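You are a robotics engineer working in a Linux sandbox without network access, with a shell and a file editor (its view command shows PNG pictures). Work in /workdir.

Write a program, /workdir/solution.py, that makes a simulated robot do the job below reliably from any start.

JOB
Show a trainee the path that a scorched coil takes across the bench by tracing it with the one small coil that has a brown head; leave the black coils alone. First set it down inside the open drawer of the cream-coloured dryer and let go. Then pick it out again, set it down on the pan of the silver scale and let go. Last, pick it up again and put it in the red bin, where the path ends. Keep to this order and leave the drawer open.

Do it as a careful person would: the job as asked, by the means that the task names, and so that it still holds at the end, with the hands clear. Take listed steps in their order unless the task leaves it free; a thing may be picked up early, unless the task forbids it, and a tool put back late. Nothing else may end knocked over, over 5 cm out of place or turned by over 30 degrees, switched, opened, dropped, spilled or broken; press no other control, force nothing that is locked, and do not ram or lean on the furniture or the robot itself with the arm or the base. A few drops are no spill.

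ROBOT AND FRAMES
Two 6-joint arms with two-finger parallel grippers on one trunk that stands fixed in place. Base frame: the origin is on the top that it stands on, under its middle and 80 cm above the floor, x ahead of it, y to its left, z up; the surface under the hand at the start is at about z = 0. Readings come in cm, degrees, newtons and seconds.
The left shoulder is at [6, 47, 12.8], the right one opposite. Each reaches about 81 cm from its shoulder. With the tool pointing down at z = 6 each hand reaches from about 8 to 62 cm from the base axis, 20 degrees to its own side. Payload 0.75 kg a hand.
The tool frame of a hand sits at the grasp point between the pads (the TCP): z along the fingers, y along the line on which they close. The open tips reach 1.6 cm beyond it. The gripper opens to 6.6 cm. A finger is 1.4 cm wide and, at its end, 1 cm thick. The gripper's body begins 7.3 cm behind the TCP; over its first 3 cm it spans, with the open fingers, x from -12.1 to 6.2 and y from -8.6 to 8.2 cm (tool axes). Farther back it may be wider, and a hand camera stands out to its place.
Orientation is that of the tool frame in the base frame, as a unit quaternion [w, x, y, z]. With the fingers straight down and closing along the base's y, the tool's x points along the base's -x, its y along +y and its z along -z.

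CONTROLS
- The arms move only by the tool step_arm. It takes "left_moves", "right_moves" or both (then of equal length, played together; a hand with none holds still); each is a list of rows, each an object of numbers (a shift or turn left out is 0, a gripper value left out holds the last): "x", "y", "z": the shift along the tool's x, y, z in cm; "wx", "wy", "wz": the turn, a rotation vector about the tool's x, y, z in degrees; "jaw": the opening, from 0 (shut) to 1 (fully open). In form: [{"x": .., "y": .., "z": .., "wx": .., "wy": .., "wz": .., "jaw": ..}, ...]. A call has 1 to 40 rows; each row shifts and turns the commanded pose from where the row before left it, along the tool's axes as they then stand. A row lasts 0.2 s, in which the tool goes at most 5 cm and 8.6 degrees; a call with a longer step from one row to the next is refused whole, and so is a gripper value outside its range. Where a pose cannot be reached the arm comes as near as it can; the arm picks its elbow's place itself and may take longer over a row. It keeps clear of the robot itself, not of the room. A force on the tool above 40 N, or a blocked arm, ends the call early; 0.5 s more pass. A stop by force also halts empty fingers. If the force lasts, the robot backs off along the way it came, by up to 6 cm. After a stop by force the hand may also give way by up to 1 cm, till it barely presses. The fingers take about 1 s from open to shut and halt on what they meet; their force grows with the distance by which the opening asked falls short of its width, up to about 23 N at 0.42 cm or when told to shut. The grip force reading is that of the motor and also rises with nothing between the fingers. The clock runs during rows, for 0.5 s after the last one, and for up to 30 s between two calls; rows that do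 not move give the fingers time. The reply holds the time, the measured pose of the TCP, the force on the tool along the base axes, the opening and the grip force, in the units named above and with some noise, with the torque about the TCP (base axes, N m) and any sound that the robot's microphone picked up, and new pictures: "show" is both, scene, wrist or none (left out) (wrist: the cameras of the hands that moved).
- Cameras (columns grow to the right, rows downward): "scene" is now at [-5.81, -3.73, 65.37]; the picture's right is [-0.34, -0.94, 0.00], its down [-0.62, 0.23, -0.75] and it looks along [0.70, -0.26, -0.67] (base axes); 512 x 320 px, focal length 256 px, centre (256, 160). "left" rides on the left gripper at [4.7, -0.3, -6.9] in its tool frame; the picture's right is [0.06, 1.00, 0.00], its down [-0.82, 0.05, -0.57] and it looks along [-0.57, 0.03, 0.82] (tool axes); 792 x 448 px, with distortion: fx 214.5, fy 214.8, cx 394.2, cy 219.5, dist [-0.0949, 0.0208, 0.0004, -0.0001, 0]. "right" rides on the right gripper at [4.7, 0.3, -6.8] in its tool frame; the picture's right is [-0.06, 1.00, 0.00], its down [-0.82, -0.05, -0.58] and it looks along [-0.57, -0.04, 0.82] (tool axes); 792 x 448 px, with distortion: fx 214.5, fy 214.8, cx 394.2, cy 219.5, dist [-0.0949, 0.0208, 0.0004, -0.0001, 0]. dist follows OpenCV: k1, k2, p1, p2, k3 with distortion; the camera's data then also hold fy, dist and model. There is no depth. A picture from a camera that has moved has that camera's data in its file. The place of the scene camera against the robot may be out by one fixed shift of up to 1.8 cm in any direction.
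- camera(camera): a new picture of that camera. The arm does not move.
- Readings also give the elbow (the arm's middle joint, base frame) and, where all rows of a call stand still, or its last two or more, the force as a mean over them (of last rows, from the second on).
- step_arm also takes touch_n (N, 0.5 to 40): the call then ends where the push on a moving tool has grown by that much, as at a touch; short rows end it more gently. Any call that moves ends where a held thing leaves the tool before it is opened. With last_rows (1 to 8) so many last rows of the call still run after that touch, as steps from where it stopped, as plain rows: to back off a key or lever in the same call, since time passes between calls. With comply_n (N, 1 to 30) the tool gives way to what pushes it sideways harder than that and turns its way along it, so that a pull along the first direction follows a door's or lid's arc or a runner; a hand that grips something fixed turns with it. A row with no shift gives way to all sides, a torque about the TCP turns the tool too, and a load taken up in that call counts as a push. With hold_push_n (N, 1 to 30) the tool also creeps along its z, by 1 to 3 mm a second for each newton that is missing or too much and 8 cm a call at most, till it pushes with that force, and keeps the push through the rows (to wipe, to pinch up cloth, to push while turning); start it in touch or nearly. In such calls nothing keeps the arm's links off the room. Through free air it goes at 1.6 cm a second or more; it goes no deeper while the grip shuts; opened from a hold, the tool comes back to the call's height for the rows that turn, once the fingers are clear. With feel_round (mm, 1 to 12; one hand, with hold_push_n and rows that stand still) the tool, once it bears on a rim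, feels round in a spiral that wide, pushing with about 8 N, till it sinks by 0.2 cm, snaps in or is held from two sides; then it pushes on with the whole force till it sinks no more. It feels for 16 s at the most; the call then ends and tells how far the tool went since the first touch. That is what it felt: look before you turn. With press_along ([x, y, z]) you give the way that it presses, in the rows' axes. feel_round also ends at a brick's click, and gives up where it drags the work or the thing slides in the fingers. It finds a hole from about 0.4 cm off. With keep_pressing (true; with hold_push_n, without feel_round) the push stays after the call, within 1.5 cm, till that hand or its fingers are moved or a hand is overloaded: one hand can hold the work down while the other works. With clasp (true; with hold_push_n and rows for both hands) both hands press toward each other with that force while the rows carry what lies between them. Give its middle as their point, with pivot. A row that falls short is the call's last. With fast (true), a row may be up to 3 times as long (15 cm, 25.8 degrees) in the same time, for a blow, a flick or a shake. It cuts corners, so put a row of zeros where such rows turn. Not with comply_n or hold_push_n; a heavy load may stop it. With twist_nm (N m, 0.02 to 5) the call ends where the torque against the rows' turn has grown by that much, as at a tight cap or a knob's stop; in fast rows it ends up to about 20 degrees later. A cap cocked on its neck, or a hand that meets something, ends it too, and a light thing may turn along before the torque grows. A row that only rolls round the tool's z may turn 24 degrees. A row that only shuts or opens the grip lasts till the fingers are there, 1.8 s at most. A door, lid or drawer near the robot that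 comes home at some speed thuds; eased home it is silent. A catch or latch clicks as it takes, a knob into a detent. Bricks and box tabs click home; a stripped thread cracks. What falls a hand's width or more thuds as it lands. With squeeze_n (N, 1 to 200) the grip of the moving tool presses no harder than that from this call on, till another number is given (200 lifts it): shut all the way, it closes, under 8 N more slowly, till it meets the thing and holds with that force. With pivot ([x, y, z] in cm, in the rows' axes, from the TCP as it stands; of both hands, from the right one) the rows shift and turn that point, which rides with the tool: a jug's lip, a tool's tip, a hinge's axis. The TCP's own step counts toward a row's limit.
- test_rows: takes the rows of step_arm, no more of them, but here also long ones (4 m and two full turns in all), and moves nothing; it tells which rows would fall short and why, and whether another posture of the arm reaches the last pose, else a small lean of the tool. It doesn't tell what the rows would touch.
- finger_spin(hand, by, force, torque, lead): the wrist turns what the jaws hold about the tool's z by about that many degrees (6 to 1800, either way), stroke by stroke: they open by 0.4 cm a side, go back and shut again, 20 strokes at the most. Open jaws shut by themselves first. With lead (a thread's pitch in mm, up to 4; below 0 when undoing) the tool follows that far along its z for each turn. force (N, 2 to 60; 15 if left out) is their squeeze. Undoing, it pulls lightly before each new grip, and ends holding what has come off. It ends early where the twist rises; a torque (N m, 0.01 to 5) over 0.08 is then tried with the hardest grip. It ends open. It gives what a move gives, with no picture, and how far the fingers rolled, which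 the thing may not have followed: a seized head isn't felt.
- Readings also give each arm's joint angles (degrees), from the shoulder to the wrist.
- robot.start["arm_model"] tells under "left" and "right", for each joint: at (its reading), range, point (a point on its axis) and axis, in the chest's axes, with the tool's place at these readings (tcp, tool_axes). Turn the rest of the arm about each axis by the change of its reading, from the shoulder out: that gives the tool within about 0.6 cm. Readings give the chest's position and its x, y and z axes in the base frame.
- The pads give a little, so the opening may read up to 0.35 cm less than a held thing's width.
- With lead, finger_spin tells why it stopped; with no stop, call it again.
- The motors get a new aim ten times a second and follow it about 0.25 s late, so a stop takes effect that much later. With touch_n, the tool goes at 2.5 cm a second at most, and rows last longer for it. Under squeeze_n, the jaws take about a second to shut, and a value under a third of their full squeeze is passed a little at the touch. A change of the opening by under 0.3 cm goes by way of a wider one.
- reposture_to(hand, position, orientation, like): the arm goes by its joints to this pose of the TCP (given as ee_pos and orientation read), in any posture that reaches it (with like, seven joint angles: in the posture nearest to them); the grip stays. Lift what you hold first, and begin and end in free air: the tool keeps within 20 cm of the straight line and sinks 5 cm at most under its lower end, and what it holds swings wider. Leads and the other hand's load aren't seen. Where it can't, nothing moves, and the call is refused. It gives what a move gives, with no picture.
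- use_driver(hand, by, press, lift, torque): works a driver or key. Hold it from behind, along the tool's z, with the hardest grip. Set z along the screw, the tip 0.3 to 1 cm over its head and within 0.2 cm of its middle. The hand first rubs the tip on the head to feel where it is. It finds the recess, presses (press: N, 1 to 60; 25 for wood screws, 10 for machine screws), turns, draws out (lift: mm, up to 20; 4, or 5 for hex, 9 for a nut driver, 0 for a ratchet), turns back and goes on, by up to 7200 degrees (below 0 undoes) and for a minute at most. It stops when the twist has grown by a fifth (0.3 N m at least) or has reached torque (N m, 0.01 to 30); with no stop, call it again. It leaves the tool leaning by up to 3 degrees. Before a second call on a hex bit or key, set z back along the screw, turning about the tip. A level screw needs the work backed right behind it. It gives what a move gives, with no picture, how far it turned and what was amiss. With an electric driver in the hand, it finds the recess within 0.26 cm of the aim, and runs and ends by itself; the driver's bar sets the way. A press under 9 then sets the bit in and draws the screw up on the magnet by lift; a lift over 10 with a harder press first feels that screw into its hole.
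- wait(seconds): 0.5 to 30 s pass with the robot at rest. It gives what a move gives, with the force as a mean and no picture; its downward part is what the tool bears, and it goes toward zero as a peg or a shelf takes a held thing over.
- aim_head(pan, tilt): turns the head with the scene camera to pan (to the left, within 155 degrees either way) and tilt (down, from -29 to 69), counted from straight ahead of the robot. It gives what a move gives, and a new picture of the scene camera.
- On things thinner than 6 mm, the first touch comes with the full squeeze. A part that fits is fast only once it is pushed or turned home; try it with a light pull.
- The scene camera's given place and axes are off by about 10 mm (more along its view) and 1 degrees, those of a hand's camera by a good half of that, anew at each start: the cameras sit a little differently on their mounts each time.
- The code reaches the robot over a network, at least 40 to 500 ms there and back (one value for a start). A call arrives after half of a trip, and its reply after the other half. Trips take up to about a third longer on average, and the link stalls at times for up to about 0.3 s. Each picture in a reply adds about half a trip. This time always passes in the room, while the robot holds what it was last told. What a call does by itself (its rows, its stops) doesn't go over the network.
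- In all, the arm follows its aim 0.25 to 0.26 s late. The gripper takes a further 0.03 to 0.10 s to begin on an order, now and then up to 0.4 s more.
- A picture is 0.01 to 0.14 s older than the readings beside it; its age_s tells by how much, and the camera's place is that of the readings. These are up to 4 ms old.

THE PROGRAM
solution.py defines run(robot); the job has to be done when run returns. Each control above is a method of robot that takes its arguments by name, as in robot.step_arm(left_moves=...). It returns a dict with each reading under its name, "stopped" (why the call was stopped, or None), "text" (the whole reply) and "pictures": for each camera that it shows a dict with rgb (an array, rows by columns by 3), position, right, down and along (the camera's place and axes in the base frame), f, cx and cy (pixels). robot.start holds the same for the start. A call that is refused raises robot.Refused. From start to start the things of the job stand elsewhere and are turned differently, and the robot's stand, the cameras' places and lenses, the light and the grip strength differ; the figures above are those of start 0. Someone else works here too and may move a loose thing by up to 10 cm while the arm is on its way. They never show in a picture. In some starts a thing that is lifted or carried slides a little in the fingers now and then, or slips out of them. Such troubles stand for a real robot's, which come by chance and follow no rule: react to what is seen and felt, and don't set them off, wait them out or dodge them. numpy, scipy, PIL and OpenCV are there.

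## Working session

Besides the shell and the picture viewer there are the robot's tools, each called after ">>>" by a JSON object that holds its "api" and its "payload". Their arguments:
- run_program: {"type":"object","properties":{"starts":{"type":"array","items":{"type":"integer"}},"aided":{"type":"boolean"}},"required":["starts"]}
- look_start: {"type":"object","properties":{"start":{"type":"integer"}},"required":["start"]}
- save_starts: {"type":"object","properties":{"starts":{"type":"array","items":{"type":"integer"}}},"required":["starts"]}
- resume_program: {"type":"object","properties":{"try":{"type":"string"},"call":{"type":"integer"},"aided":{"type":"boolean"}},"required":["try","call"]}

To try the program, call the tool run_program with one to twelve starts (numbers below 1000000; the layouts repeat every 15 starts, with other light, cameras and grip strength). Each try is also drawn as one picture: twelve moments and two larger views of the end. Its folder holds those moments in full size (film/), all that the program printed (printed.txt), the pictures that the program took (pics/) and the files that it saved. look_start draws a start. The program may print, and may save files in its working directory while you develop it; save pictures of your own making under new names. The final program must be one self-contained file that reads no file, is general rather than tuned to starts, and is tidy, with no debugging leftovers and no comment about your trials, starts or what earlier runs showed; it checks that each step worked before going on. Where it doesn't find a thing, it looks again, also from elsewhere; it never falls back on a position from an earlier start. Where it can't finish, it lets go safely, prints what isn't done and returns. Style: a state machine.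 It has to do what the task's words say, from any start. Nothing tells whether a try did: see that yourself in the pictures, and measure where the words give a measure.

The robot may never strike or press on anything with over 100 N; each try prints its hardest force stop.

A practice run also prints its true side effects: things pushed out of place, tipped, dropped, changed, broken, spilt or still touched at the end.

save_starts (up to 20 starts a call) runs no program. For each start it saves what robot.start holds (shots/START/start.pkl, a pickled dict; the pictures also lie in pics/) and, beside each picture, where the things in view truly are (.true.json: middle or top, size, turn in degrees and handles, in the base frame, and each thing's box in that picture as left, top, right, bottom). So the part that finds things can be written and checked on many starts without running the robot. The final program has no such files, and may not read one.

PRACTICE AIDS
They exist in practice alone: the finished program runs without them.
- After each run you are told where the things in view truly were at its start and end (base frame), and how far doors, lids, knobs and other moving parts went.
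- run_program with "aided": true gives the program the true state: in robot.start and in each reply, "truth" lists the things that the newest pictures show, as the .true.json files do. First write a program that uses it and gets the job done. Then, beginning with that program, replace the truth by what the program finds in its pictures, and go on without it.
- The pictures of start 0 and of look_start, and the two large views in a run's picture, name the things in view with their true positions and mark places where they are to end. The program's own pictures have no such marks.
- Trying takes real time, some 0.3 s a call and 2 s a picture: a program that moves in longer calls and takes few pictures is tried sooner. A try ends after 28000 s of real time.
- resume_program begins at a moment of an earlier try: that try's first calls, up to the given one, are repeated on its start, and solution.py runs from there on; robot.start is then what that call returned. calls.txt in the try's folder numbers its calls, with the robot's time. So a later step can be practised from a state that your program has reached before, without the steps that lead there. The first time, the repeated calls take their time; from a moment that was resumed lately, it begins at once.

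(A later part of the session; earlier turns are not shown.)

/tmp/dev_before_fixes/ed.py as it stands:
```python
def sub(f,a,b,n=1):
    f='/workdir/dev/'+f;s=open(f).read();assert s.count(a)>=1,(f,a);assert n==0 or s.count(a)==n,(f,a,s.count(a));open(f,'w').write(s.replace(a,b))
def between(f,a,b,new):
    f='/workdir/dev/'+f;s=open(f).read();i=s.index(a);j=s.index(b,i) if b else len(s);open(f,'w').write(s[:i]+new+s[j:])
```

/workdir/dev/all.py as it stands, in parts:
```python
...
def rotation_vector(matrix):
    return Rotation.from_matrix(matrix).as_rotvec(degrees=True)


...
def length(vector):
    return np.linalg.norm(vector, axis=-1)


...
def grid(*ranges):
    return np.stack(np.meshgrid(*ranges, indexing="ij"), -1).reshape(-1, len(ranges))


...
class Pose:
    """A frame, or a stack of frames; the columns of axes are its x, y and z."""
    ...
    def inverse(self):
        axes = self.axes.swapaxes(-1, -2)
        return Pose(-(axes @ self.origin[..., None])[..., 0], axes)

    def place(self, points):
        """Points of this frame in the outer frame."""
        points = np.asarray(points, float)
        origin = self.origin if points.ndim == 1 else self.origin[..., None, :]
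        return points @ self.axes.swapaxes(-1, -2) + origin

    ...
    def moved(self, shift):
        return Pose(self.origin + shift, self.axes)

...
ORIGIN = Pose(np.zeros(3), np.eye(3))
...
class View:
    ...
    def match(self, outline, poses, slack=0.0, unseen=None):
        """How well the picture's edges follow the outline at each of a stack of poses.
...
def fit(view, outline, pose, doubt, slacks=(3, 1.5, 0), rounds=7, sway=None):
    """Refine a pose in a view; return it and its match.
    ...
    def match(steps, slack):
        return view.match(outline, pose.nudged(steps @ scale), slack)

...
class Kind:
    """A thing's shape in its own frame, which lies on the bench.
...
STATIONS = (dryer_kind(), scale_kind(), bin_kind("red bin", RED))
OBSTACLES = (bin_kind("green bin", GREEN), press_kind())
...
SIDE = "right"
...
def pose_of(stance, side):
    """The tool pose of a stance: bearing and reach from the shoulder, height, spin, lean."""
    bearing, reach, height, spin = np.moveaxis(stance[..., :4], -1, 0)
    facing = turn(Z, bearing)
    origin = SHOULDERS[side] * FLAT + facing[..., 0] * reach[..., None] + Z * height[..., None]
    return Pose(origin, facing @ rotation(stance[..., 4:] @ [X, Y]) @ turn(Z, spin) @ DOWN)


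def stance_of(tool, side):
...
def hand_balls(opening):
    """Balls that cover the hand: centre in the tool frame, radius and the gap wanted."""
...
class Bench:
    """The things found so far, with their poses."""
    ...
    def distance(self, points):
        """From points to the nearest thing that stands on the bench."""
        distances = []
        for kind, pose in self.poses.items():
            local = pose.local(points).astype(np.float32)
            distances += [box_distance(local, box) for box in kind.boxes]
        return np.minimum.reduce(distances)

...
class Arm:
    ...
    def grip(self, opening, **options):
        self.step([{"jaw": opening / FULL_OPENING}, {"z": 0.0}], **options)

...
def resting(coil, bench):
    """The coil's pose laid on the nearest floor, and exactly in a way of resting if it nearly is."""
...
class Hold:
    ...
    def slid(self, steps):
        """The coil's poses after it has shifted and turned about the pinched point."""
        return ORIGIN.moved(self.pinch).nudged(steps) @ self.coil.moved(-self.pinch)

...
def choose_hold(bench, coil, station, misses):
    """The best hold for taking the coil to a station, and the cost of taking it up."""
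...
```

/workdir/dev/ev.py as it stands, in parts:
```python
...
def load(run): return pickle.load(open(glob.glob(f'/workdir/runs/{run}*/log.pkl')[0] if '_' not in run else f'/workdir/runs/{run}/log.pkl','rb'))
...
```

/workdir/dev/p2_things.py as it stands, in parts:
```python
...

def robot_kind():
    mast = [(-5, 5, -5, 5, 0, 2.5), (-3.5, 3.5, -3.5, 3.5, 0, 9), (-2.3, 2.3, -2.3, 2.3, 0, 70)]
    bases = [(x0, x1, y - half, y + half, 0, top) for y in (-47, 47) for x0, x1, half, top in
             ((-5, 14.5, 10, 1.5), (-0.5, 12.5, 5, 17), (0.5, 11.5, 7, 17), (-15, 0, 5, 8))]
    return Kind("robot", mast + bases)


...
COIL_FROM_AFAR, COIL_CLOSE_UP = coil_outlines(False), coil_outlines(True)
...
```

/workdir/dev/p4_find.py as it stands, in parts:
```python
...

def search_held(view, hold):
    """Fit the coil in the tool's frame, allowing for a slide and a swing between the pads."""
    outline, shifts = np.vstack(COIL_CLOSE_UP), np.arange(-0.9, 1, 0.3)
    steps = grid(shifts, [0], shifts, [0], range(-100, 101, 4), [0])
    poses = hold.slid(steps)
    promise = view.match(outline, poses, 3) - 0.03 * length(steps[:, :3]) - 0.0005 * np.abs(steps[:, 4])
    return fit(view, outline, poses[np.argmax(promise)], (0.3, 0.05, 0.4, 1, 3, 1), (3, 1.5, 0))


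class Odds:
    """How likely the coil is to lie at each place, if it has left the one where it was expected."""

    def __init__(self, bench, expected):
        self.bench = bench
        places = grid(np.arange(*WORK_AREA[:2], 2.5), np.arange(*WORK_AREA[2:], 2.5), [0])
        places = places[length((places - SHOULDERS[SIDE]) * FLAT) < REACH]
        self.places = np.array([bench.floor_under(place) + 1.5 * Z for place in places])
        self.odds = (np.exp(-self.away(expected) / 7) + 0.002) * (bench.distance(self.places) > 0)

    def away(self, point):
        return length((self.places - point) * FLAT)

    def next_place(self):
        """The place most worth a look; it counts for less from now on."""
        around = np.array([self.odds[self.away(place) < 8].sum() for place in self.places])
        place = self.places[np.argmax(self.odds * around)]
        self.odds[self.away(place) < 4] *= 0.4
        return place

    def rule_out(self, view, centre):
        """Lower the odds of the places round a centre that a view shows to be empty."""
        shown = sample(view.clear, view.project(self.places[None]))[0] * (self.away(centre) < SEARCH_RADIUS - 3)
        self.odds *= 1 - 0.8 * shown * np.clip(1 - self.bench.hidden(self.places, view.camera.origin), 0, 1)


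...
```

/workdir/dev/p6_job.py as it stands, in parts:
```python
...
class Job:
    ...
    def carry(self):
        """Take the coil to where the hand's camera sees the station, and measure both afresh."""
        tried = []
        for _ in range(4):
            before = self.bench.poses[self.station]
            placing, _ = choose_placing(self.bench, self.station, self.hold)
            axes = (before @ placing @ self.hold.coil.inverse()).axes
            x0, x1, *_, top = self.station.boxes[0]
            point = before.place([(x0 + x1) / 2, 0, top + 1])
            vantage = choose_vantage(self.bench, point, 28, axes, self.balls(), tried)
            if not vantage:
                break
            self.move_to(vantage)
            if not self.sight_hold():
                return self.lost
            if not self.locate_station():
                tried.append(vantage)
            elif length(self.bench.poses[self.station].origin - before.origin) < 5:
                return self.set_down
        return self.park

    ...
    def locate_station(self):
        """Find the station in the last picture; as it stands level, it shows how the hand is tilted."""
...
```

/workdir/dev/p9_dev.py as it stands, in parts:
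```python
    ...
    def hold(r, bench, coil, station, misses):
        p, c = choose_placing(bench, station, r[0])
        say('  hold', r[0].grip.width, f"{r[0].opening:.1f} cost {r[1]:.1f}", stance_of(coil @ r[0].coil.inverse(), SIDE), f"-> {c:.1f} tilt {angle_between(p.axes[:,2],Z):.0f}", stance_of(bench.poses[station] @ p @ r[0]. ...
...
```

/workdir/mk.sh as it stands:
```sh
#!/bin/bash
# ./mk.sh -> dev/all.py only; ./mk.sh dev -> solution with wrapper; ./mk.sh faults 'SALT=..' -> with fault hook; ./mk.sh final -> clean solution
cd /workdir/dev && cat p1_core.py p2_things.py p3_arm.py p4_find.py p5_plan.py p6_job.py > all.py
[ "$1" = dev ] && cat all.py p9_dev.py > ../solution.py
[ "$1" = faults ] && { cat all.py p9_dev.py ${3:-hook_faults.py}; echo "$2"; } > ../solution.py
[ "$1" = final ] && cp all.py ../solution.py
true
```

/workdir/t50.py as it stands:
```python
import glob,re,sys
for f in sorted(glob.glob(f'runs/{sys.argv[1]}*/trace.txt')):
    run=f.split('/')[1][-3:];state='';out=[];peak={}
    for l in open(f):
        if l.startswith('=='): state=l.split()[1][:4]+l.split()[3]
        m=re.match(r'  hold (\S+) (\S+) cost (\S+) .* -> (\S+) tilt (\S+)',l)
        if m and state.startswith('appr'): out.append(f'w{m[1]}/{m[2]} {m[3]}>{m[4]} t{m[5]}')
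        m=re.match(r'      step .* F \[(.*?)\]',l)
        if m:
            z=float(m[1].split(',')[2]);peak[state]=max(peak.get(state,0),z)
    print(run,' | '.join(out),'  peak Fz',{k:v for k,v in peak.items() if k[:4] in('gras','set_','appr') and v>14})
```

```bash
cd /workdir && cat > dev/t57.py <<'E'
import pickle,re,sys
sys.path.insert(0,'/workdir/dev')
from all import *
from scipy.optimize import least_squares
np.set_printoptions(precision=2,suppress=True,linewidth=170)
G,F=pickle.load(open('/workdir/dev/guard_GF.pkl','rb'))
def model(p,S):
    T=pose_of(S,SIDE)
    H=p[0]; balls=p[1:].reshape(-1,4)
    balls=np.vstack([balls,balls*[1,-1,1,1]])
    c=T.place(balls[:,:3])
    r=np.hypot(c[...,0]-6,c[...,1]+47); h=np.maximum(c[...,2]-H,0)
    return (np.hypot(r,h)-8-balls[:,3]).min(1)
def res(p): return np.r_[model(p,G),np.minimum(model(p,F),0),0.02*(p-p0)]
best=None
rng=np.random.default_rng(0)
base=np.r_[10,0,4,0,2, 0,4,-5,3, 0,6.6,-9.3,3, 4.7,0.1,-7.6,3, -6,0.1,-9.8,3, -9.7,1,-9.6,3, 0,0.1,-14,4, -9.4,.1,-13,3]
for k in range(12):
    p0=base+rng.normal(size=len(base))*(k>0)
    r=least_squares(res,p0,loss='soft_l1',f_scale=0.3)
    if best is None or r.cost<best.cost: best=r
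p=best.x;print(p[0]);print(p[1:].reshape(-1,4))
print(np.percentile(model(p,G),[0,5,25,50,75,95,100]),np.percentile(model(p,F),[0,5,25]))
pickle.dump(p,open('/workdir/dev/guard_fit.pkl','wb'))
E
python dev/t57.py; cat dev/t50.py; ls runs | tail -50 | tr '\n' ' '
```

```text
1.7878255844460496
[[ -0.09   0.1    2.38   5.26]
 [  0.95   4.13  -0.5    5.22]
 [ -0.68   3.51  -5.65   8.15]
 [  1.6   -5.09  -9.24   7.14]
 [ -4.92  -0.19  -9.72   2.15]
 [-14.31   4.29  -6.05   3.83]
 [  3.54   0.   -12.31   7.57]
 [ -9.71  -0.26 -13.22   4.65]]
[-1.46 -0.91 -0.36  0.02  0.43  1.4   2.9 ] [-1.47 -0.45  0.6 ]
012_start108 012_start109 012_start110 012_start111 012_start112 012_start113 012_start114 012_start115 012_start117 013_start120 013_start121 013_start123 013_start124 013_start125 013_start127 013_start128 013_start129 014_start120 014_start123 014_start124 014_start128 014_start129 014_start131 014_start132 014_start133 015_start132 016_start135 016_start136 016_start137 016_start138 016_start139 016_start140 016_start141 016_start142 016_start143 016_start144 016_start147 016_start148 017_start150 017_start151 017_start152 017_start154 017_start155 017_start156 017_start157 017_start158 017_start162 017_start163 018_start147 019_start147 cat: dev/t50.py: No such file or directory
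```

```bash
cd /workdir && ls; cat t50.py; for s in 136 137 147 148; do echo == $s; grep -n "  hold \|== grasp\|== appr" runs/016_start$s/trace.txt | head -4; done; grep -n -A45 "== grasp leg 0" runs/016_start147/trace.txt | cut -c1-170 | head -60
```

```text
coil.txt
dev
dev_bak_013
e1.py
e2.py
e3.py
e4.py
e5.py
e6.py
e7.py
mk.sh
o39.txt
o40.txt
pics
runs
shots
show_truth.py
solution.py
start0
t1.py
t10.py
t11.py
t12.py
t13.py
t14.py
t15.py
t16.py
t17.py
t18.py
t19.py
t2.py
t20.py
t21.py
t22.py
t23.py
t24.py
t25.py
t26.py
t27.py
t28.py
t29.py
t3.py
t30.py
t31.py
t32.py
t33.py
t34.py
t35.py
t36.py
t37.py
t38.py
t39.py
t4.py
t40.py
t41.py
t42.py
t43.py
t44.py
t45.py
t46.py
t47.py
t48.py
t49.py
t5.py
t50.py
t51.py
t52.py
t53.py
t54.py
t6.py
t7.py
t8.py
t9.py
import glob,re,sys
for f in sorted(glob.glob(f'runs/{sys.argv[1]}*/trace.txt')):
    run=f.split('/')[1][-3:];state='';out=[];peak={}
    for l in open(f):
        if l.startswith('=='): state=l.split()[1][:4]+l.split()[3]
        m=re.match(r'  hold (\S+) (\S+) cost (\S+) .* -> (\S+) tilt (\S+)',l)
        if m and state.startswith('appr'): out.append(f'w{m[1]}/{m[2]} {m[3]}>{m[4]} t{m[5]}')
        m=re.match(r'      step .* F \[(.*?)\]',l)
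        if m:
            z=float(m[1].split(',')[2]);peak[state]=max(peak.get(state,0),z)
    print(run,' | '.join(out),'  peak Fz',{k:v for k,v in peak.items() if k[:4] in('gras','set_','appr') and v>14})
== 136
17:  hold 0.6 3.8 cost 0.7 [102.5  19.    6.5  54.1  12.1  -8.8] -> 0.1 tilt 0 [ -5.4  28.    9.5   4.3   1.1 -15. ]
23:== approach leg 0 t 34.8 call 6 stance [100.7  15.3  18.3  35.8   7.9 -12.2] op 6.62 
24:  hold 0.6 3.8 cost 1.4 [98.4 16.6  6.5 56.7  0.   0. ] -> 0.6 tilt 0 [ -4.4  26.8   9.5 -41.8  -0.   -0. ]
36:== grasp leg 0 t 53.0 call 14 stance [97.9 17.3  8.6 57.7 -2.2  2.7] op 3.79 
== 137
17:  hold 0.6 3.8 cost 1.4 [112.7  17.9   6.5  56.2   4.2  -2.8] -> 0.3 tilt 0 [-10.   26.8   9.5 -19.4  -1.7  -4.7]
23:== approach leg 0 t 37.0 call 6 stance [102.1  14.4  18.   66.7  17.5  -7.5] op 6.61 
24:  hold 0.6 3.8 cost 0.6 [109.4  19.6   6.5  53.6  12.1  -8.9] -> 0.1 tilt 0 [-10.2  27.1   9.5  -4.2  -1.1 -15. ]
36:== grasp leg 0 t 55.9 call 14 stance [109.8  19.    8.7  51.2  13.2 -10.3] op 3.8 
== 147
17:  hold 1.8 5.0 cost 3.7 [ 79.   13.    6.3 -17.1   2.9   9.6] -> 1.1 tilt 0 [ -3.3  28.1   9.3 -56.5   8.3   5.5]
23:== approach leg 0 t 30.5 call 6 stance [ 73.4  18.8  18.3 -11.5   1.5   9.1] op 6.6 
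24:  hold 0.6 3.8 cost 3.0 [  80.5   14.8    6.5 -105.5  -24.1    6.7] -> 0.0 tilt 0 [-10.   28.5   9.5  -4.8  -2.1 -24.9]
37:== grasp leg 0 t 55.4 call 15 stance [  81.7   14.6    8.5 -108.3  -23.1    6.4] op 3.8 
== 148
17:  hold 0.6 3.8 cost 0.2 [ 78.8  16.7   6.5  -0.5  -0.1 -10. ] -> 0.2 tilt 0 [-0.8 28.2  9.5 15.7  2.7 -9.6]
23:== approach leg 0 t 31.5 call 6 stance [ 68.4  11.5  17.7   9.8   3.7 -25. ] op 6.61 
24:  hold 0.6 3.8 cost 0.1 [ 76.5  17.6   6.5  -0.8  -0.2 -15. ] -> 0.1 tilt 0 [ -0.6  28.6   9.5   0.4   0.1 -15. ]
37:== grasp leg 0 t 54.3 call 15 stance [ 78.3  18.2   8.6   0.5  -2.1 -15.1] op 3.79 
37:== grasp leg 0 t 55.4 call 15 stance [  81.7   14.6    8.5 -108.3  -23.1    6.4] op 3.8 
38-      step n=1 t 58.7 at [8.18, -32.56, 8.12] err [0.18, 0.02, 0.33] rot [ 0.3 -0.5 -0.3] F [0.5, 0.8, 7.3] op 3.8  
39-      step n=4 t 60.2 at [8.14, -32.57, 7.86] err [0.14, 0.01, 0.27] rot [ 0.3 -0.5 -0.4] F [0.1, 1.4, 7.6] op 3.8  
40-      step n=4 t 61.8 at [8.15, -32.53, 7.66] err [0.15, 0.05, 0.27] rot [ 0.4 -0.5 -0.1] F [-1.4, 0.8, 8.0] op 3.8  
41-      step n=4 t 63.4 at [8.11, -32.57, 7.44] err [0.11, 0.01, 0.25] rot [ 0.3 -0.5 -0.3] F [-1.3, -0.2, 7.5] op 3.8  
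42-      step n=4 t 64.9 at [8.11, -32.56, 7.19] err [0.11, 0.02, 0.2] rot [ 0.3 -0.5 -0.2] F [-1.8, 0.1, 7.3] op 3.8  
43-      step n=4 t 66.5 at [8.11, -32.58, 7.15] err [0.11, 0.0, 0.36] rot [ 0.2 -0.6 -0.2] F [-1.1, 0.0, 7.2] op 3.8  
44-      step n=4 t 68.1 at [8.15, -32.6, 7.14] err [0.15, -0.02, 0.55] rot [ 0.2 -0.6 -0.2] F [-0.3, -1.0, 6.4] op 3.8  
45-      step n=4 t 69.7 at [8.16, -32.63, 7.11] err [0.16, -0.05, 0.72] rot [ 0.2 -0.6 -0.2] F [-1.2, -0.5, 5.8] op 3.8  
46-      step n=4 t 71.2 at [8.17, -32.64, 7.1] err [0.17, -0.06, 0.91] rot [ 0.1 -0.5 -0.2] F [-0.2, -1.5, 4.9] op 3.8  
47-      step n=4 t 72.8 at [8.17, -32.65, 7.1] err [0.17, -0.07, 1.11] rot [ 0.1 -0.5 -0.2] F [-1.7, -1.2, 4.7] op 3.8  
48-      step n=4 t 74.4 at [8.18, -32.66, 7.09] err [0.18, -0.08, 1.3] rot [ 0.1 -0.5 -0.2] F [-1.3, -1.4, 5.3] op 3.82  
49-      step n=4 t 75.9 at [8.18, -32.66, 7.08] err [0.18, -0.08, 1.49] rot [ 0.1 -0.5 -0.2] F [-0.6, -1.8, 4.7] op 3.82  
50-      step n=4 t 77.5 at [8.18, -32.66, 7.07] err [0.18, -0.08, 1.68] rot [ 0.1 -0.5 -0.2] F [-0.3, -1.8, 5.0] op 3.82  
51-      step n=4 t 79.1 at [8.19, -32.66, 7.07] err [0.19, -0.08, 1.88] rot [ 0.1 -0.5 -0.2] F [0.6, -1.0, 4.0] op 3.82  
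52-      step n=4 t 80.6 at [8.19, -32.66, 7.06] err [0.19, -0.08, 2.07] rot [ 0.1 -0.5 -0.1] F [-0.5, -0.9, 4.2] op 3.82  
53-      step n=4 t 82.2 at [8.19, -32.67, 7.06] err [0.19, -0.09, 2.27] rot [ 0.1 -0.5 -0.2] F [-0.5, -0.6, 3.7] op 3.82  
54-      step n=4 t 83.7 at [8.2, -32.67, 7.05] err [0.2, -0.09, 2.46] rot [ 0.1 -0.5 -0.2] F [0.6, -0.8, 4.1] op 3.79  
55-      step n=4 t 85.3 at [8.2, -32.66, 7.05] err [0.2, -0.08, 2.66] rot [ 0.1 -0.5 -0.2] F [0.3, -0.4, 4.0] op 3.79  
56-      step n=4 t 86.9 at [8.21, -32.66, 7.05] err [0.21, -0.08, 2.86] rot [ 0.1 -0.5 -0.2] F [0.3, -0.8, 3.4] op 3.79  
57-      step n=4 t 88.5 at [8.21, -32.66, 7.03] err [0.21, -0.08, 3.04] rot [-0.1 -0.6 -0.2] F [0.9, -1.6, 1.2] op 3.79  
58-      step n=4 t 90.0 at [8.21, -32.66, 7.03] err [0.21, -0.08, 3.24] rot [ 0.  -0.6 -0.1] F [0.8, -0.1, 3.4] op 3.79  
59-      step n=4 t 91.6 at [8.21, -32.66, 7.03] err [0.21, -0.08, 3.44] rot [ 0.  -0.6 -0.1] F [0.9, -0.4, 2.2] op 3.79  
60-      step n=4 t 93.2 at [8.21, -32.65, 7.02] err [0.21, -0.07, 3.63] rot [ 0.  -0.6 -0.1] F [1.4, -1.2, 2.1] op 3.79  
61-      step n=4 t 94.8 at [8.22, -32.65, 7.02] err [0.22, -0.07, 3.83] rot [ 0.  -0.6 -0.1] F [-0.6, -0.4, 1.3] op 3.79  
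62-      step n=4 t 96.3 at [8.2, -32.6, 7.0] err [0.2, -0.02, 4.01] rot [ 0.2 -0.7 -0.2] F [1.7, -0.7, 7.0] op 3.77  
63-      step n=4 t 97.9 at [8.2, -32.61, 6.99] err [0.2, -0.03, 4.2] rot [ 0.2 -0.7 -0.2] F [0.3, -1.1, 6.0] op 3.76  
64-      step n=4 t 99.5 at [8.21, -32.6, 6.97] err [0.21, -0.02, 4.38] rot [ 0.3 -0.7 -0.2] F [1.3, 0.7, 6.3] op 3.77  
65-      step n=4 t 101.1 at [8.22, -32.6, 6.97] err [0.22, -0.02, 4.58] rot [ 0.3 -0.7 -0.2] F [0.6, 0.6, 6.2] op 3.77  
66-      step n=4 t 102.6 at [8.22, -32.6, 6.96] err [0.0, 0.0, 0.19] rot [-0. -0.  0.] F [2.3, 0.1, 5.3] op 3.77  
67-      step n=4 t 104.2 at [8.22, -32.6, 6.95] err [0.0, 0.0, 0.38] rot [-0.   0.   0.1] F [1.5, 0.8, 5.0] op 3.77  
68-      step n=4 t 105.7 at [8.22, -32.6, 6.95] err [0.0, 0.0, 0.58] rot [-0.   0.   0.1] F [1.4, 0.0, 4.7] op 3.77  
69-      step n=4 t 107.3 at [8.24, -32.6, 6.93] err [0.02, 0.0, 0.76] rot [-0.   0.   0.1] F [0.9, 0.6, 4.5] op 3.77  
70-      step n=1 t 108.3 at [8.24, -32.6, 6.93] err [0.02, 0.0, 0.76] rot [-0.   0.   0.1] F [0.8, 0.4, 4.8] op 3.77  
71-  search_coil #4 0.60 [  8.5 -32.8   5.3] yaw -115 tilt 2 [  9.3 -31.    3.3]  
72-      step n=2 t 113.6 at [8.24, -32.61, 6.9] err [0.02, -0.01, 0.73] rot [-0.  -0.1  0.1] F [0.0, -2.5, 5.7] op 0.54  
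73-      step n=11 t 116.5 at [8.31, -32.84, 12.32] err [0.09, -0.24, 0.15] rot [-1.4 -0.4  0.1] F [1.7, 1.9, -9.5] op 0.54  
74-== carry leg 0 t 116.5 call 50 stance [  80.7   14.3   12.3 -106.7  -24.3    7. ] op 0.54 
75-  vantage [ -2.7  20.7  23.1 -12.1  -5.4 -25. ] on [ 34.9 -50.2   4. ]
76-      step n=6 t 119.0 at [8.2, -32.79, 23.13] err [-0.11, 0.05, 0.04] rot [-1.2 -0.1  0.3] F [-1.2, 0.7, -9.4] op 0.54  
77-      step n=14 t 122.6 at [26.81, -47.81, 23.56] err [0.1, 0.18, 0.47] rot [-0.2  1.1  0.1] F [7.5, 3.8, 8.5] op 0.54  
78-      step n=1 t 123.6 at [26.8, -47.82, 23.54] err [0.09, 0.17, 0.45] rot [-0.2  1.1  0.1] F [6.9, 4.7, 6.6] op 0.54  
79-  held #5 0.45 [ 0.4 -0.   1.9] was [ 0.4 -0.   1.6] turn [-0.2 -0.3 -0.5] now [ 27.2 -48.   21.7] yaw -104 tilt 1 old [ 27.1 -47.9  21.9] yaw -105 tilt 1 
80-  locate #6 dryer's drawer 0.46 sup 0.61 [ 35.7 -49.4   0.3] yaw 0 tilt 1 lean [ 0.7 -0.1  0. ] was [ 34.9 -50.2   0. ] yaw 0 tilt 0 offsets [0. 0. 0. 0. 0.]
81-== set_down leg 0 t 123.6 call 53 stance [ -2.3  20.8  23.5 -12.6  -5.2 -23.9] op 0.54 
82-      step n=1 t 129.3 at [27.77, -47.76, 23.75] err [-0.21, 0.11, 0.21] rot [-0.   0.7 -0. ] F [-6.3, 1.6, -9.3] op 0.54  
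```

```bash
cd /workdir && cat dev/ev.py | head -40; cat > dev/t58.py <<'E'
import pickle,re,sys
sys.path.insert(0,'/workdir/dev')
import all as A
from all import *
np.set_printoptions(precision=1,suppress=True,linewidth=170)
p=pickle.load(open('/workdir/dev/guard_fit.pkl','rb'))
def guard(T):
    H=p[0]; balls=p[1:].reshape(-1,4)
    balls=np.vstack([balls,balls*[1,-1,1,1]])
    c=T.place(balls[:,:3])
    r=np.hypot(c[...,0]-6,c[...,1]+47); h=np.maximum(c[...,2]-H,0)
    return (np.hypot(r,h)-8-balls[:,3]).min(-1)
G,F=pickle.load(open('/workdir/dev/guard_GF.pkl','rb'))
mast = [(-5, 5, -5, 5, 0, 2.5), (-3.5, 3.5, -3.5, 3.5, 0, 9), (-2.3, 2.3, -2.3, 2.3, 0, 70)]
def kind(L): return Kind('robot',mast+[(x0,x1,y-h,y+h,0,t) for y in(-47,47) for x0,x1,h,t in L])
old=((-5, 14.5, 10, 1.5), (-0.5, 12.5, 5, 17), (0.5, 11.5, 7, 17), (-15, 0, 5, 8))
cands={'old':old,'a':((-5, 14.5, 10, 1.5),(-3,15,5,15),(0,12,9,15),(-0.5,12.5,7,17),(-15,0,5,8)),
 'b':((-5,14.5,10,13),(-0.5,12.5,7,17),(-15,0,5,8)),
 'c':((-5, 14.5, 10, 1.5),(-2,14,9,14),(-0.5,12.5,7,17),(-15,0,5,8))}
K={k.name:k for k in STATIONS+OBSTACLES}
for name,L in cands.items():
    b=Bench();b.poses={kind(L):ORIGIN}
    B=hand_balls(6.6)
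    gg=(b.distance(pose_of(G,SIDE).place(B[:,:3]))-B[:,3]).min(1);ff=(b.distance(pose_of(F,SIDE).place(B[:,:3]))-B[:,3]).min(1)
    print(name,'guard',np.percentile(gg,[5,50,75,95,100]),'free',np.percentile(ff,[0,5,25,50]))
    for run in ('016_start136','016_start137','016_start147','016_start148'):
        log=pickle.load(open(f'/workdir/runs/{run}/log.pkl','rb'));e=log['events'][0]
        b=Bench();b.poses={kind(L):ORIGIN,**{K[n]:Pose(*q) for n,q in e['bench'].items() if n in K}}
        coil=resting(Pose(*e['fits'][0][:2]),b)
        out=[]
        for d in ((0,0,0),(0,-1,0),(0,1,0)):
            c=coil.moved(np.array(d,float))
            h,cost=choose_hold(b,c,STATIONS[0],[]);T=c@h.coil.inverse()
            out.append(f'w{h.grip.width}/{h.opening:.1f} c{cost:.1f} {stance_of(T,SIDE)[3:]} g{guard(T):.1f}')
        print('  ',run[-3:],coil.origin,' | '.join(out))
E
python dev/t58.py
```

```text
import sys,time;sys.path.insert(0,'/workdir/dev')
from vis import *
from all import *
from util import tile
np.set_printoptions(precision=1,suppress=True,linewidth=170)
KINDS={k.name:k for k in (*STATIONS,*OBSTACLES,ROBOT,CLEARING)}
class R: pass
COIL_OUTLINE=np.vstack(COIL_CLOSE_UP)
def load(run): return pickle.load(open(glob.glob(f'/workdir/runs/{run}*/log.pkl')[0] if '_' not in run else f'/workdir/runs/{run}/log.pkl','rb'))
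def setup(e):
    r=R();r.start=e['reply'];arm=Arm(r,'right');arm.offsets=e['offsets'] if 'offsets' in e else np.linalg.lstsq(joint_axes(arm.reading,'right'),rotation_vector(e['tilt']),rcond=None)[0]
    cam=HandCamera.__new__(HandCamera);cam.arm=arm;cam.mount=Pose(*e['mount'])
    v=View(e['reply']['pictures']['right']);v.camera=cam.mount;cam.hide_fingers(v,arm.opening)
    v.camera,v.pivot,v.sway,v.range=arm.tool@cam.mount,arm.tool.origin,3.,38.
    cam.view=v;B=Bench();B.poses.update({KINDS[k]:Pose(*p) for k,p in e['bench'].items()})
    return arm,cam,v,B,e['reply']['pictures']['right']['rgb']
def show(e,k=1,gain=1):
    arm,cam,v,B,rgb=setup(e);rgb=np.uint8(np.clip(rgb*float(gain),0,255));im=None;t=e['what']
    if e['what']=='coil':
        for i,f in enumerate(e['fits'][:1]): im=draw(v,rgb,COIL_OUTLINE,Pose(*f[:2]),k,im)
        t+=' '+' '.join(f'{f[2]:.2f}' for f in e['fits'])
    elif e['what']=='held':
        im=draw(v,rgb,COIL_OUTLINE,arm.tool@Pose(*e['fit'][:2]),k);t+=f" {e['fit'][2]:.2f}"
    else:
        im=draw(v,rgb,KINDS[e['station']].outline,Pose(*e['fit'][:2]),k);t+=f" {e['fit'][2]:.2f}"
    if im is None: im=cv2.resize(rgb[:,:,::-1],None,fx=k,fy=k)
    return label(im,f"t{e['reply']['time']} "+t)
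if __name__=='__main__':
    L=load(sys.argv[1]);E=L['events']
    if len(sys.argv)==2:
        for i,e in enumerate(E): print(i,e['what'],e['reply']['time'])
    else:
        idx=[int(a) for a in sys.argv[2:]]
        tile([show(E[i]) for i in idx],2,'m1')
old guard [-3.5 -1.1  0.1  1.6  2.8] free [-0.2  0.6  2.3  3.3]
   136 [  3.6 -30.6   5.3] w0.6/3.8 c1.4 [56.7  0.   0. ] g0.5 | w0.6/3.8 c1.8 [55.7 -8.3  5.6] g-0.2 | w0.6/3.8 c1.2 [57.6  8.4 -5.4] g1.2
   137 [ -0.7 -28.4   5.3] w0.6/3.8 c0.6 [53.6 12.1 -8.9] g3.2 | w0.6/3.8 c0.9 [52.4  7.9 -6.1] g2.6 | w0.6/3.8 c0.6 [ 54.6  16.3 -11.6] g3.6
   147 [  8.8 -32.6   5.3] w0.6/3.8 c3.0 [-105.5  -24.1    6.7] g-1.0 | w0.6/3.8 c3.7 [-105.3  -33.8    9.2] g-2.0 | w0.6/3.8 c2.3 [-105.9  -19.2    5.5] g-0.0
   148 [ 10.2 -29.6   5.3] w0.6/3.8 c0.1 [ -0.8  -0.2 -15. ] g3.6 | w0.6/3.8 c0.3 [ -0.  -0. -10.] g3.6 | w0.6/3.8 c0.0 [ -1.5  -0.5 -20. ] g3.1
a guard [-4.  -2.3 -1.3  0.1  1.1] free [-2.2 -0.5  1.   2. ]
   136 [  3.6 -30.6   5.3] w0.6/3.8 c3.2 [-124.3  -20.6   14.1] g1.9 | w0.6/3.8 c3.5 [-125.1  -24.5   17.3] g1.0 | w0.6/3.8 c1.7 [56.8 -8.4  5.5] g1.6
   137 [ -0.7 -28.4   5.3] w0.6/3.8 c1.1 [53. -0. -0.] g3.6 | w0.6/3.8 c1.1 [51.7 -7.8  6.2] g3.0 | w0.6/3.8 c0.9 [54.3  8.1 -5.8] g4.3
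   147 [  8.8 -32.6   5.3] w1.8/5.0 c3.8 [-14.    2.4   9.7] g1.3 | w1.8/5.0 c4.2 [-13.1   3.4  14.6] g0.3 | w0.6/3.8 c3.8 [-106.5  -33.6   10. ] g-0.1
   148 [ 10.2 -29.6   5.3] w0.6/3.8 c0.5 [-0.8 -0.1 -5. ] g4.8 | w0.6/3.8 c0.7 [-0. -0.  0.] g3.9 | w0.6/3.8 c0.3 [ -1.5  -0.3 -10. ] g5.2
b guard [-4.  -2.4 -1.7 -0.5  1.7] free [-3.5 -1.8 -0.5  0.7]
   136 [  3.6 -30.6   5.3] w0.6/3.8 c2.4 [56.5 -4.2  2.8] g0.6 | w1.8/5.0 c3.7 [-33.5   5.5   8.3] g0.9 | w0.6/3.8 c1.6 [57.2  0.   0. ] g1.4
   137 [ -0.7 -28.4   5.3] w0.6/3.8 c1.2 [53.2  4.  -3. ] g3.5 | w0.6/3.8 c1.8 [52.2  3.9 -3.1] g2.7 | w0.6/3.8 c0.9 [54.3  8.1 -5.8] g4.3
   147 [  8.8 -32.6   5.3] w1.8/5.0 c3.9 [-13.9   3.6  14.6] g1.3 | w1.8/5.0 c4.2 [-13.    5.6  24.4] g0.1 | w1.8/5.0 c3.6 [-14.7   2.5   9.7] g2.2
   148 [ 10.2 -29.6   5.3] w0.6/3.8 c0.7 [-0.8 -0.   0. ] g4.8 | w0.6/3.8 c0.9 [-0.  0.  5.] g3.7 | w0.6/3.8 c0.5 [-1.5 -0.1 -5. ] g5.6
c guard [-3.8 -2.2 -1.3 -0.1  1.8] free [-2.5 -0.9  0.4  1.7]
   136 [  3.6 -30.6   5.3] w0.6/3.8 c2.2 [56.3 -8.3  5.6] g0.7 | w0.6/3.8 c4.0 [-125.1  -24.5   17.3] g1.0 | w0.6/3.8 c1.8 [57.2  0.   0. ] g1.4
   137 [ -0.7 -28.4   5.3] w0.6/3.8 c1.1 [53.2  4.  -3. ] g3.5 | w0.6/3.8 c1.6 [52. -0.  0.] g2.8 | w0.6/3.8 c0.8 [54.3  8.1 -5.8] g4.3
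   147 [  8.8 -32.6   5.3] w1.8/5.0 c3.7 [-13.9   3.6  14.6] g1.3 | w1.8/5.0 c4.0 [-13.    4.5  19.5] g0.2 | w0.6/3.8 c3.7 [-106.3  -28.8    8.4] g-0.1
   148 [ 10.2 -29.6   5.3] w0.6/3.8 c0.5 [-0.8 -0.1 -5. ] g4.8 | w0.6/3.8 c0.7 [-0. -0.  0.] g3.9 | w0.6/3.8 c0.3 [ -1.5  -0.3 -10. ] g5.2
```

```bash
cd /workdir && cat > dev/t59.py <<'E'
import glob,re,sys,numpy as np
rows=[]
for f in sorted(glob.glob('runs/01[3467]_*/trace.txt')):
    run=f.split('/')[1];state='';seq=[];prev=None
    def flush():
        if len(seq)>2:
            z=np.array([s[0] for s in seq]);way=-np.diff(z);st=0;mx=0;free=0
            for w in way:
                st+=0.2-w
                if w>0.1: free=max(free,st-(0.2-w));st=0
            rows.append((run,state,len(way),round(free,2),round(st,2),seq[-1][1]))
    for l in open(f):
        m=re.match(r'      step n=(\d+) t \S+ at \[(.*?)\] .* F \[(.*?)\]',l)
        if m:
            z=float(m[2].split(',')[2]);F=float(m[3].split(',')[2])
            if m[1]=='4' and (seq or prev is not None):
                if not seq: seq=[prev]
                seq.append((z,F))
            else: flush();seq=[]
            prev=(z,F)
        elif l.startswith('=='):
            flush();seq=[];state=l.split()[1]
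for st in ('grasp','set_down'):
    R=[r for r in rows if r[1]==st]
    print(st,len(R),'free stall',np.percentile([r[3] for r in R],[50,90,99,100]),'end stall',np.percentile([r[4] for r in R],[5,50,90,99,100]))
    for r in sorted(R,key=lambda r:-max(r[3:5]))[:10]: print('   ',r)
E
python dev/t59.py
```

```text
grasp 133 free stall [0.     0.238  1.3744 3.21  ] end stall [0.    0.    0.19  5.124 5.17 ]
    ('014_start132', 'grasp', 33, np.float64(0.1), np.float64(5.17), 2.0)
    ('016_start147', 'grasp', 31, 0, np.float64(5.14), 4.5)
    ('017_start162', 'grasp', 50, np.float64(3.21), np.float64(5.09), 3.3)
    ('014_start128', 'grasp', 14, np.float64(1.4), 0, 6.1)
    ('014_start131', 'grasp', 22, np.float64(1.32), np.float64(0.39), 13.3)
    ('014_start123', 'grasp', 12, np.float64(0.25), np.float64(0.82), 10.4)
    ('014_start124', 'grasp', 14, np.float64(0.78), 0, 7.0)
    ('013_start127', 'grasp', 12, np.float64(0.75), np.float64(0.39), 11.2)
    ('013_start127', 'grasp', 11, np.float64(0.69), np.float64(0.2), 16.4)
    ('014_start129', 'grasp', 18, np.float64(0.68), np.float64(0.55), 13.2)
set_down 95 free stall [0.     0.298  2.1918 2.22  ] end stall [0.13   0.37   0.956  2.1128 3.88  ]
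    ('017_start156', 'set_down', 22, np.float64(2.22), np.float64(3.88), -5.7)
    ('017_start156', 'set_down', 20, np.float64(2.19), np.float64(0.36), 10.8)
    ('014_start124', 'set_down', 14, 0, np.float64(2.0), 3.5)
    ('016_start144', 'set_down', 29, np.float64(0.75), np.float64(1.94), 2.1)
    ('014_start123', 'set_down', 24, np.float64(0.55), np.float64(1.32), 11.5)
    ('014_start120', 'set_down', 18, np.float64(0.11), np.float64(1.28), 11.9)
    ('016_start138', 'set_down', 18, np.float64(1.04), np.float64(1.25), 11.8)
    ('017_start150', 'set_down', 14, np.float64(0.11), np.float64(1.06), 10.6)
    ('017_start156', 'set_down', 27, np.float64(0.92), np.float64(1.04), 10.8)
    ('016_start141', 'set_down', 14, np.float64(0.1), np.float64(1.02), 11.2)
```

```bash
cd /workdir && cat t53.py && PYTHONPATH=dev python - <<'E'
from ed import *
sub('p2_things.py',"((-5, 14.5, 10, 1.5), (-0.5, 12.5, 5, 17), (0.5, 11.5, 7, 17), (-15, 0, 5, 8))]","((-5, 14.5, 10, 1.5), (-2, 14, 9, 14), (-0.5, 12.5, 7, 17), (-15, 0, 5, 8))]")
sub('p2_things.py','def robot_kind():\n','def robot_kind():\n    """The mast and the arms\' bases, with the room that the arms keep from these."""\n')
between('p4_find.py','def search_held','class Odds','''def search_held(view, hold):
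    """Fit the coil in the tool's frame, allowing for a slide and a swing either way between the pads."""
    outline, shifts = np.vstack(COIL_CLOSE_UP), np.arange(-0.9, 1, 0.3)
    fits = []
    for swings in (range(-100, -4, 4), (-4, 0, 4), range(8, 101, 4)):
        steps = grid(shifts, [0], shifts, [0], swings, [0])
        poses = hold.slid(steps)
        promise = view.match(outline, poses, 3) - 0.03 * length(steps[:, :3]) - 0.0005 * np.abs(steps[:, 4])
        fits.append(fit(view, outline, poses[np.argmax(promise)], (0.3, 0.05, 0.4, 1, 3, 1), (3, 1.5, 0)))

    def merit(coil, match):
        swung = length(rotation_vector(coil.axes @ hold.coil.axes.T))
        return match - min(0.1, 0.004 * swung) - 0.03 * length(coil.place(hold.grip.point) - hold.pinch)

    return max(fits, key=lambda found: merit(*found))


''')
sub('p6_job.py','''        if not self.locate_station():
            return self.carry
        goal =''','''        if not self.locate_station() and self.visits[self.leg, self.set_down] < 2:
            return self.carry
        goal =''')
E
./mk.sh dev
```

```text
import pickle,numpy as np
R=pickle.load(open('/tmp/held.pkl','rb'))
still=[r for r in R if r[2]==0];slid=[r for r in R if r[2]]
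def adv(r):
    near=r[3][0][0];far=max([c for c in r[3][1:] if abs(c[1])>8] or [(0,0,0,0)])
    return far[0]-near,near,far
S=sorted(still,key=lambda r:-adv(r)[0])
print('still: advantage of a wrong swing');[print('  ',r[0],r[1],np.round(adv(r)[0],2),np.round(adv(r)[1],2),np.round(adv(r)[2],2)) for r in S[:8]]
print('near fit off by',np.percentile([abs(r[3][0][1]) for r in still],[50,90,97,100]).round(1))
T=[]
for r in slid:
    ok=[c for c in r[3] if abs(c[2])<7];bad=[c for c in r[3] if abs(c[2])>=7]
    T.append((max(ok)[0]-r[3][0][0] if ok else -1,max(ok)[0]-max(bad)[0] if ok and bad else 0))
print('slid: advantage of the true pose',np.percentile([t[0] for t in T],[1,3,10,25,50]).round(2))
for base,per,cap in [(0,.0005,1),(0.03,0,1),(.05,0,1),(.08,0,1),(0,.002,.08),(0,.003,.06),(0,.004,.1)]:
    def pick(r):
        c=max(r[3],key=lambda c:c[0]-min(cap,base*(abs(c[1])>8)+per*abs(c[1]))-.03*c[3])
        return abs(c[2]) if c[0]>.3 else abs(r[2])
    print(base,per,cap,'false',sum(pick(r)>8 for r in still),'of',len(still),'missed',sum(pick(r)>8 for r in slid),'of',len(slid))
```

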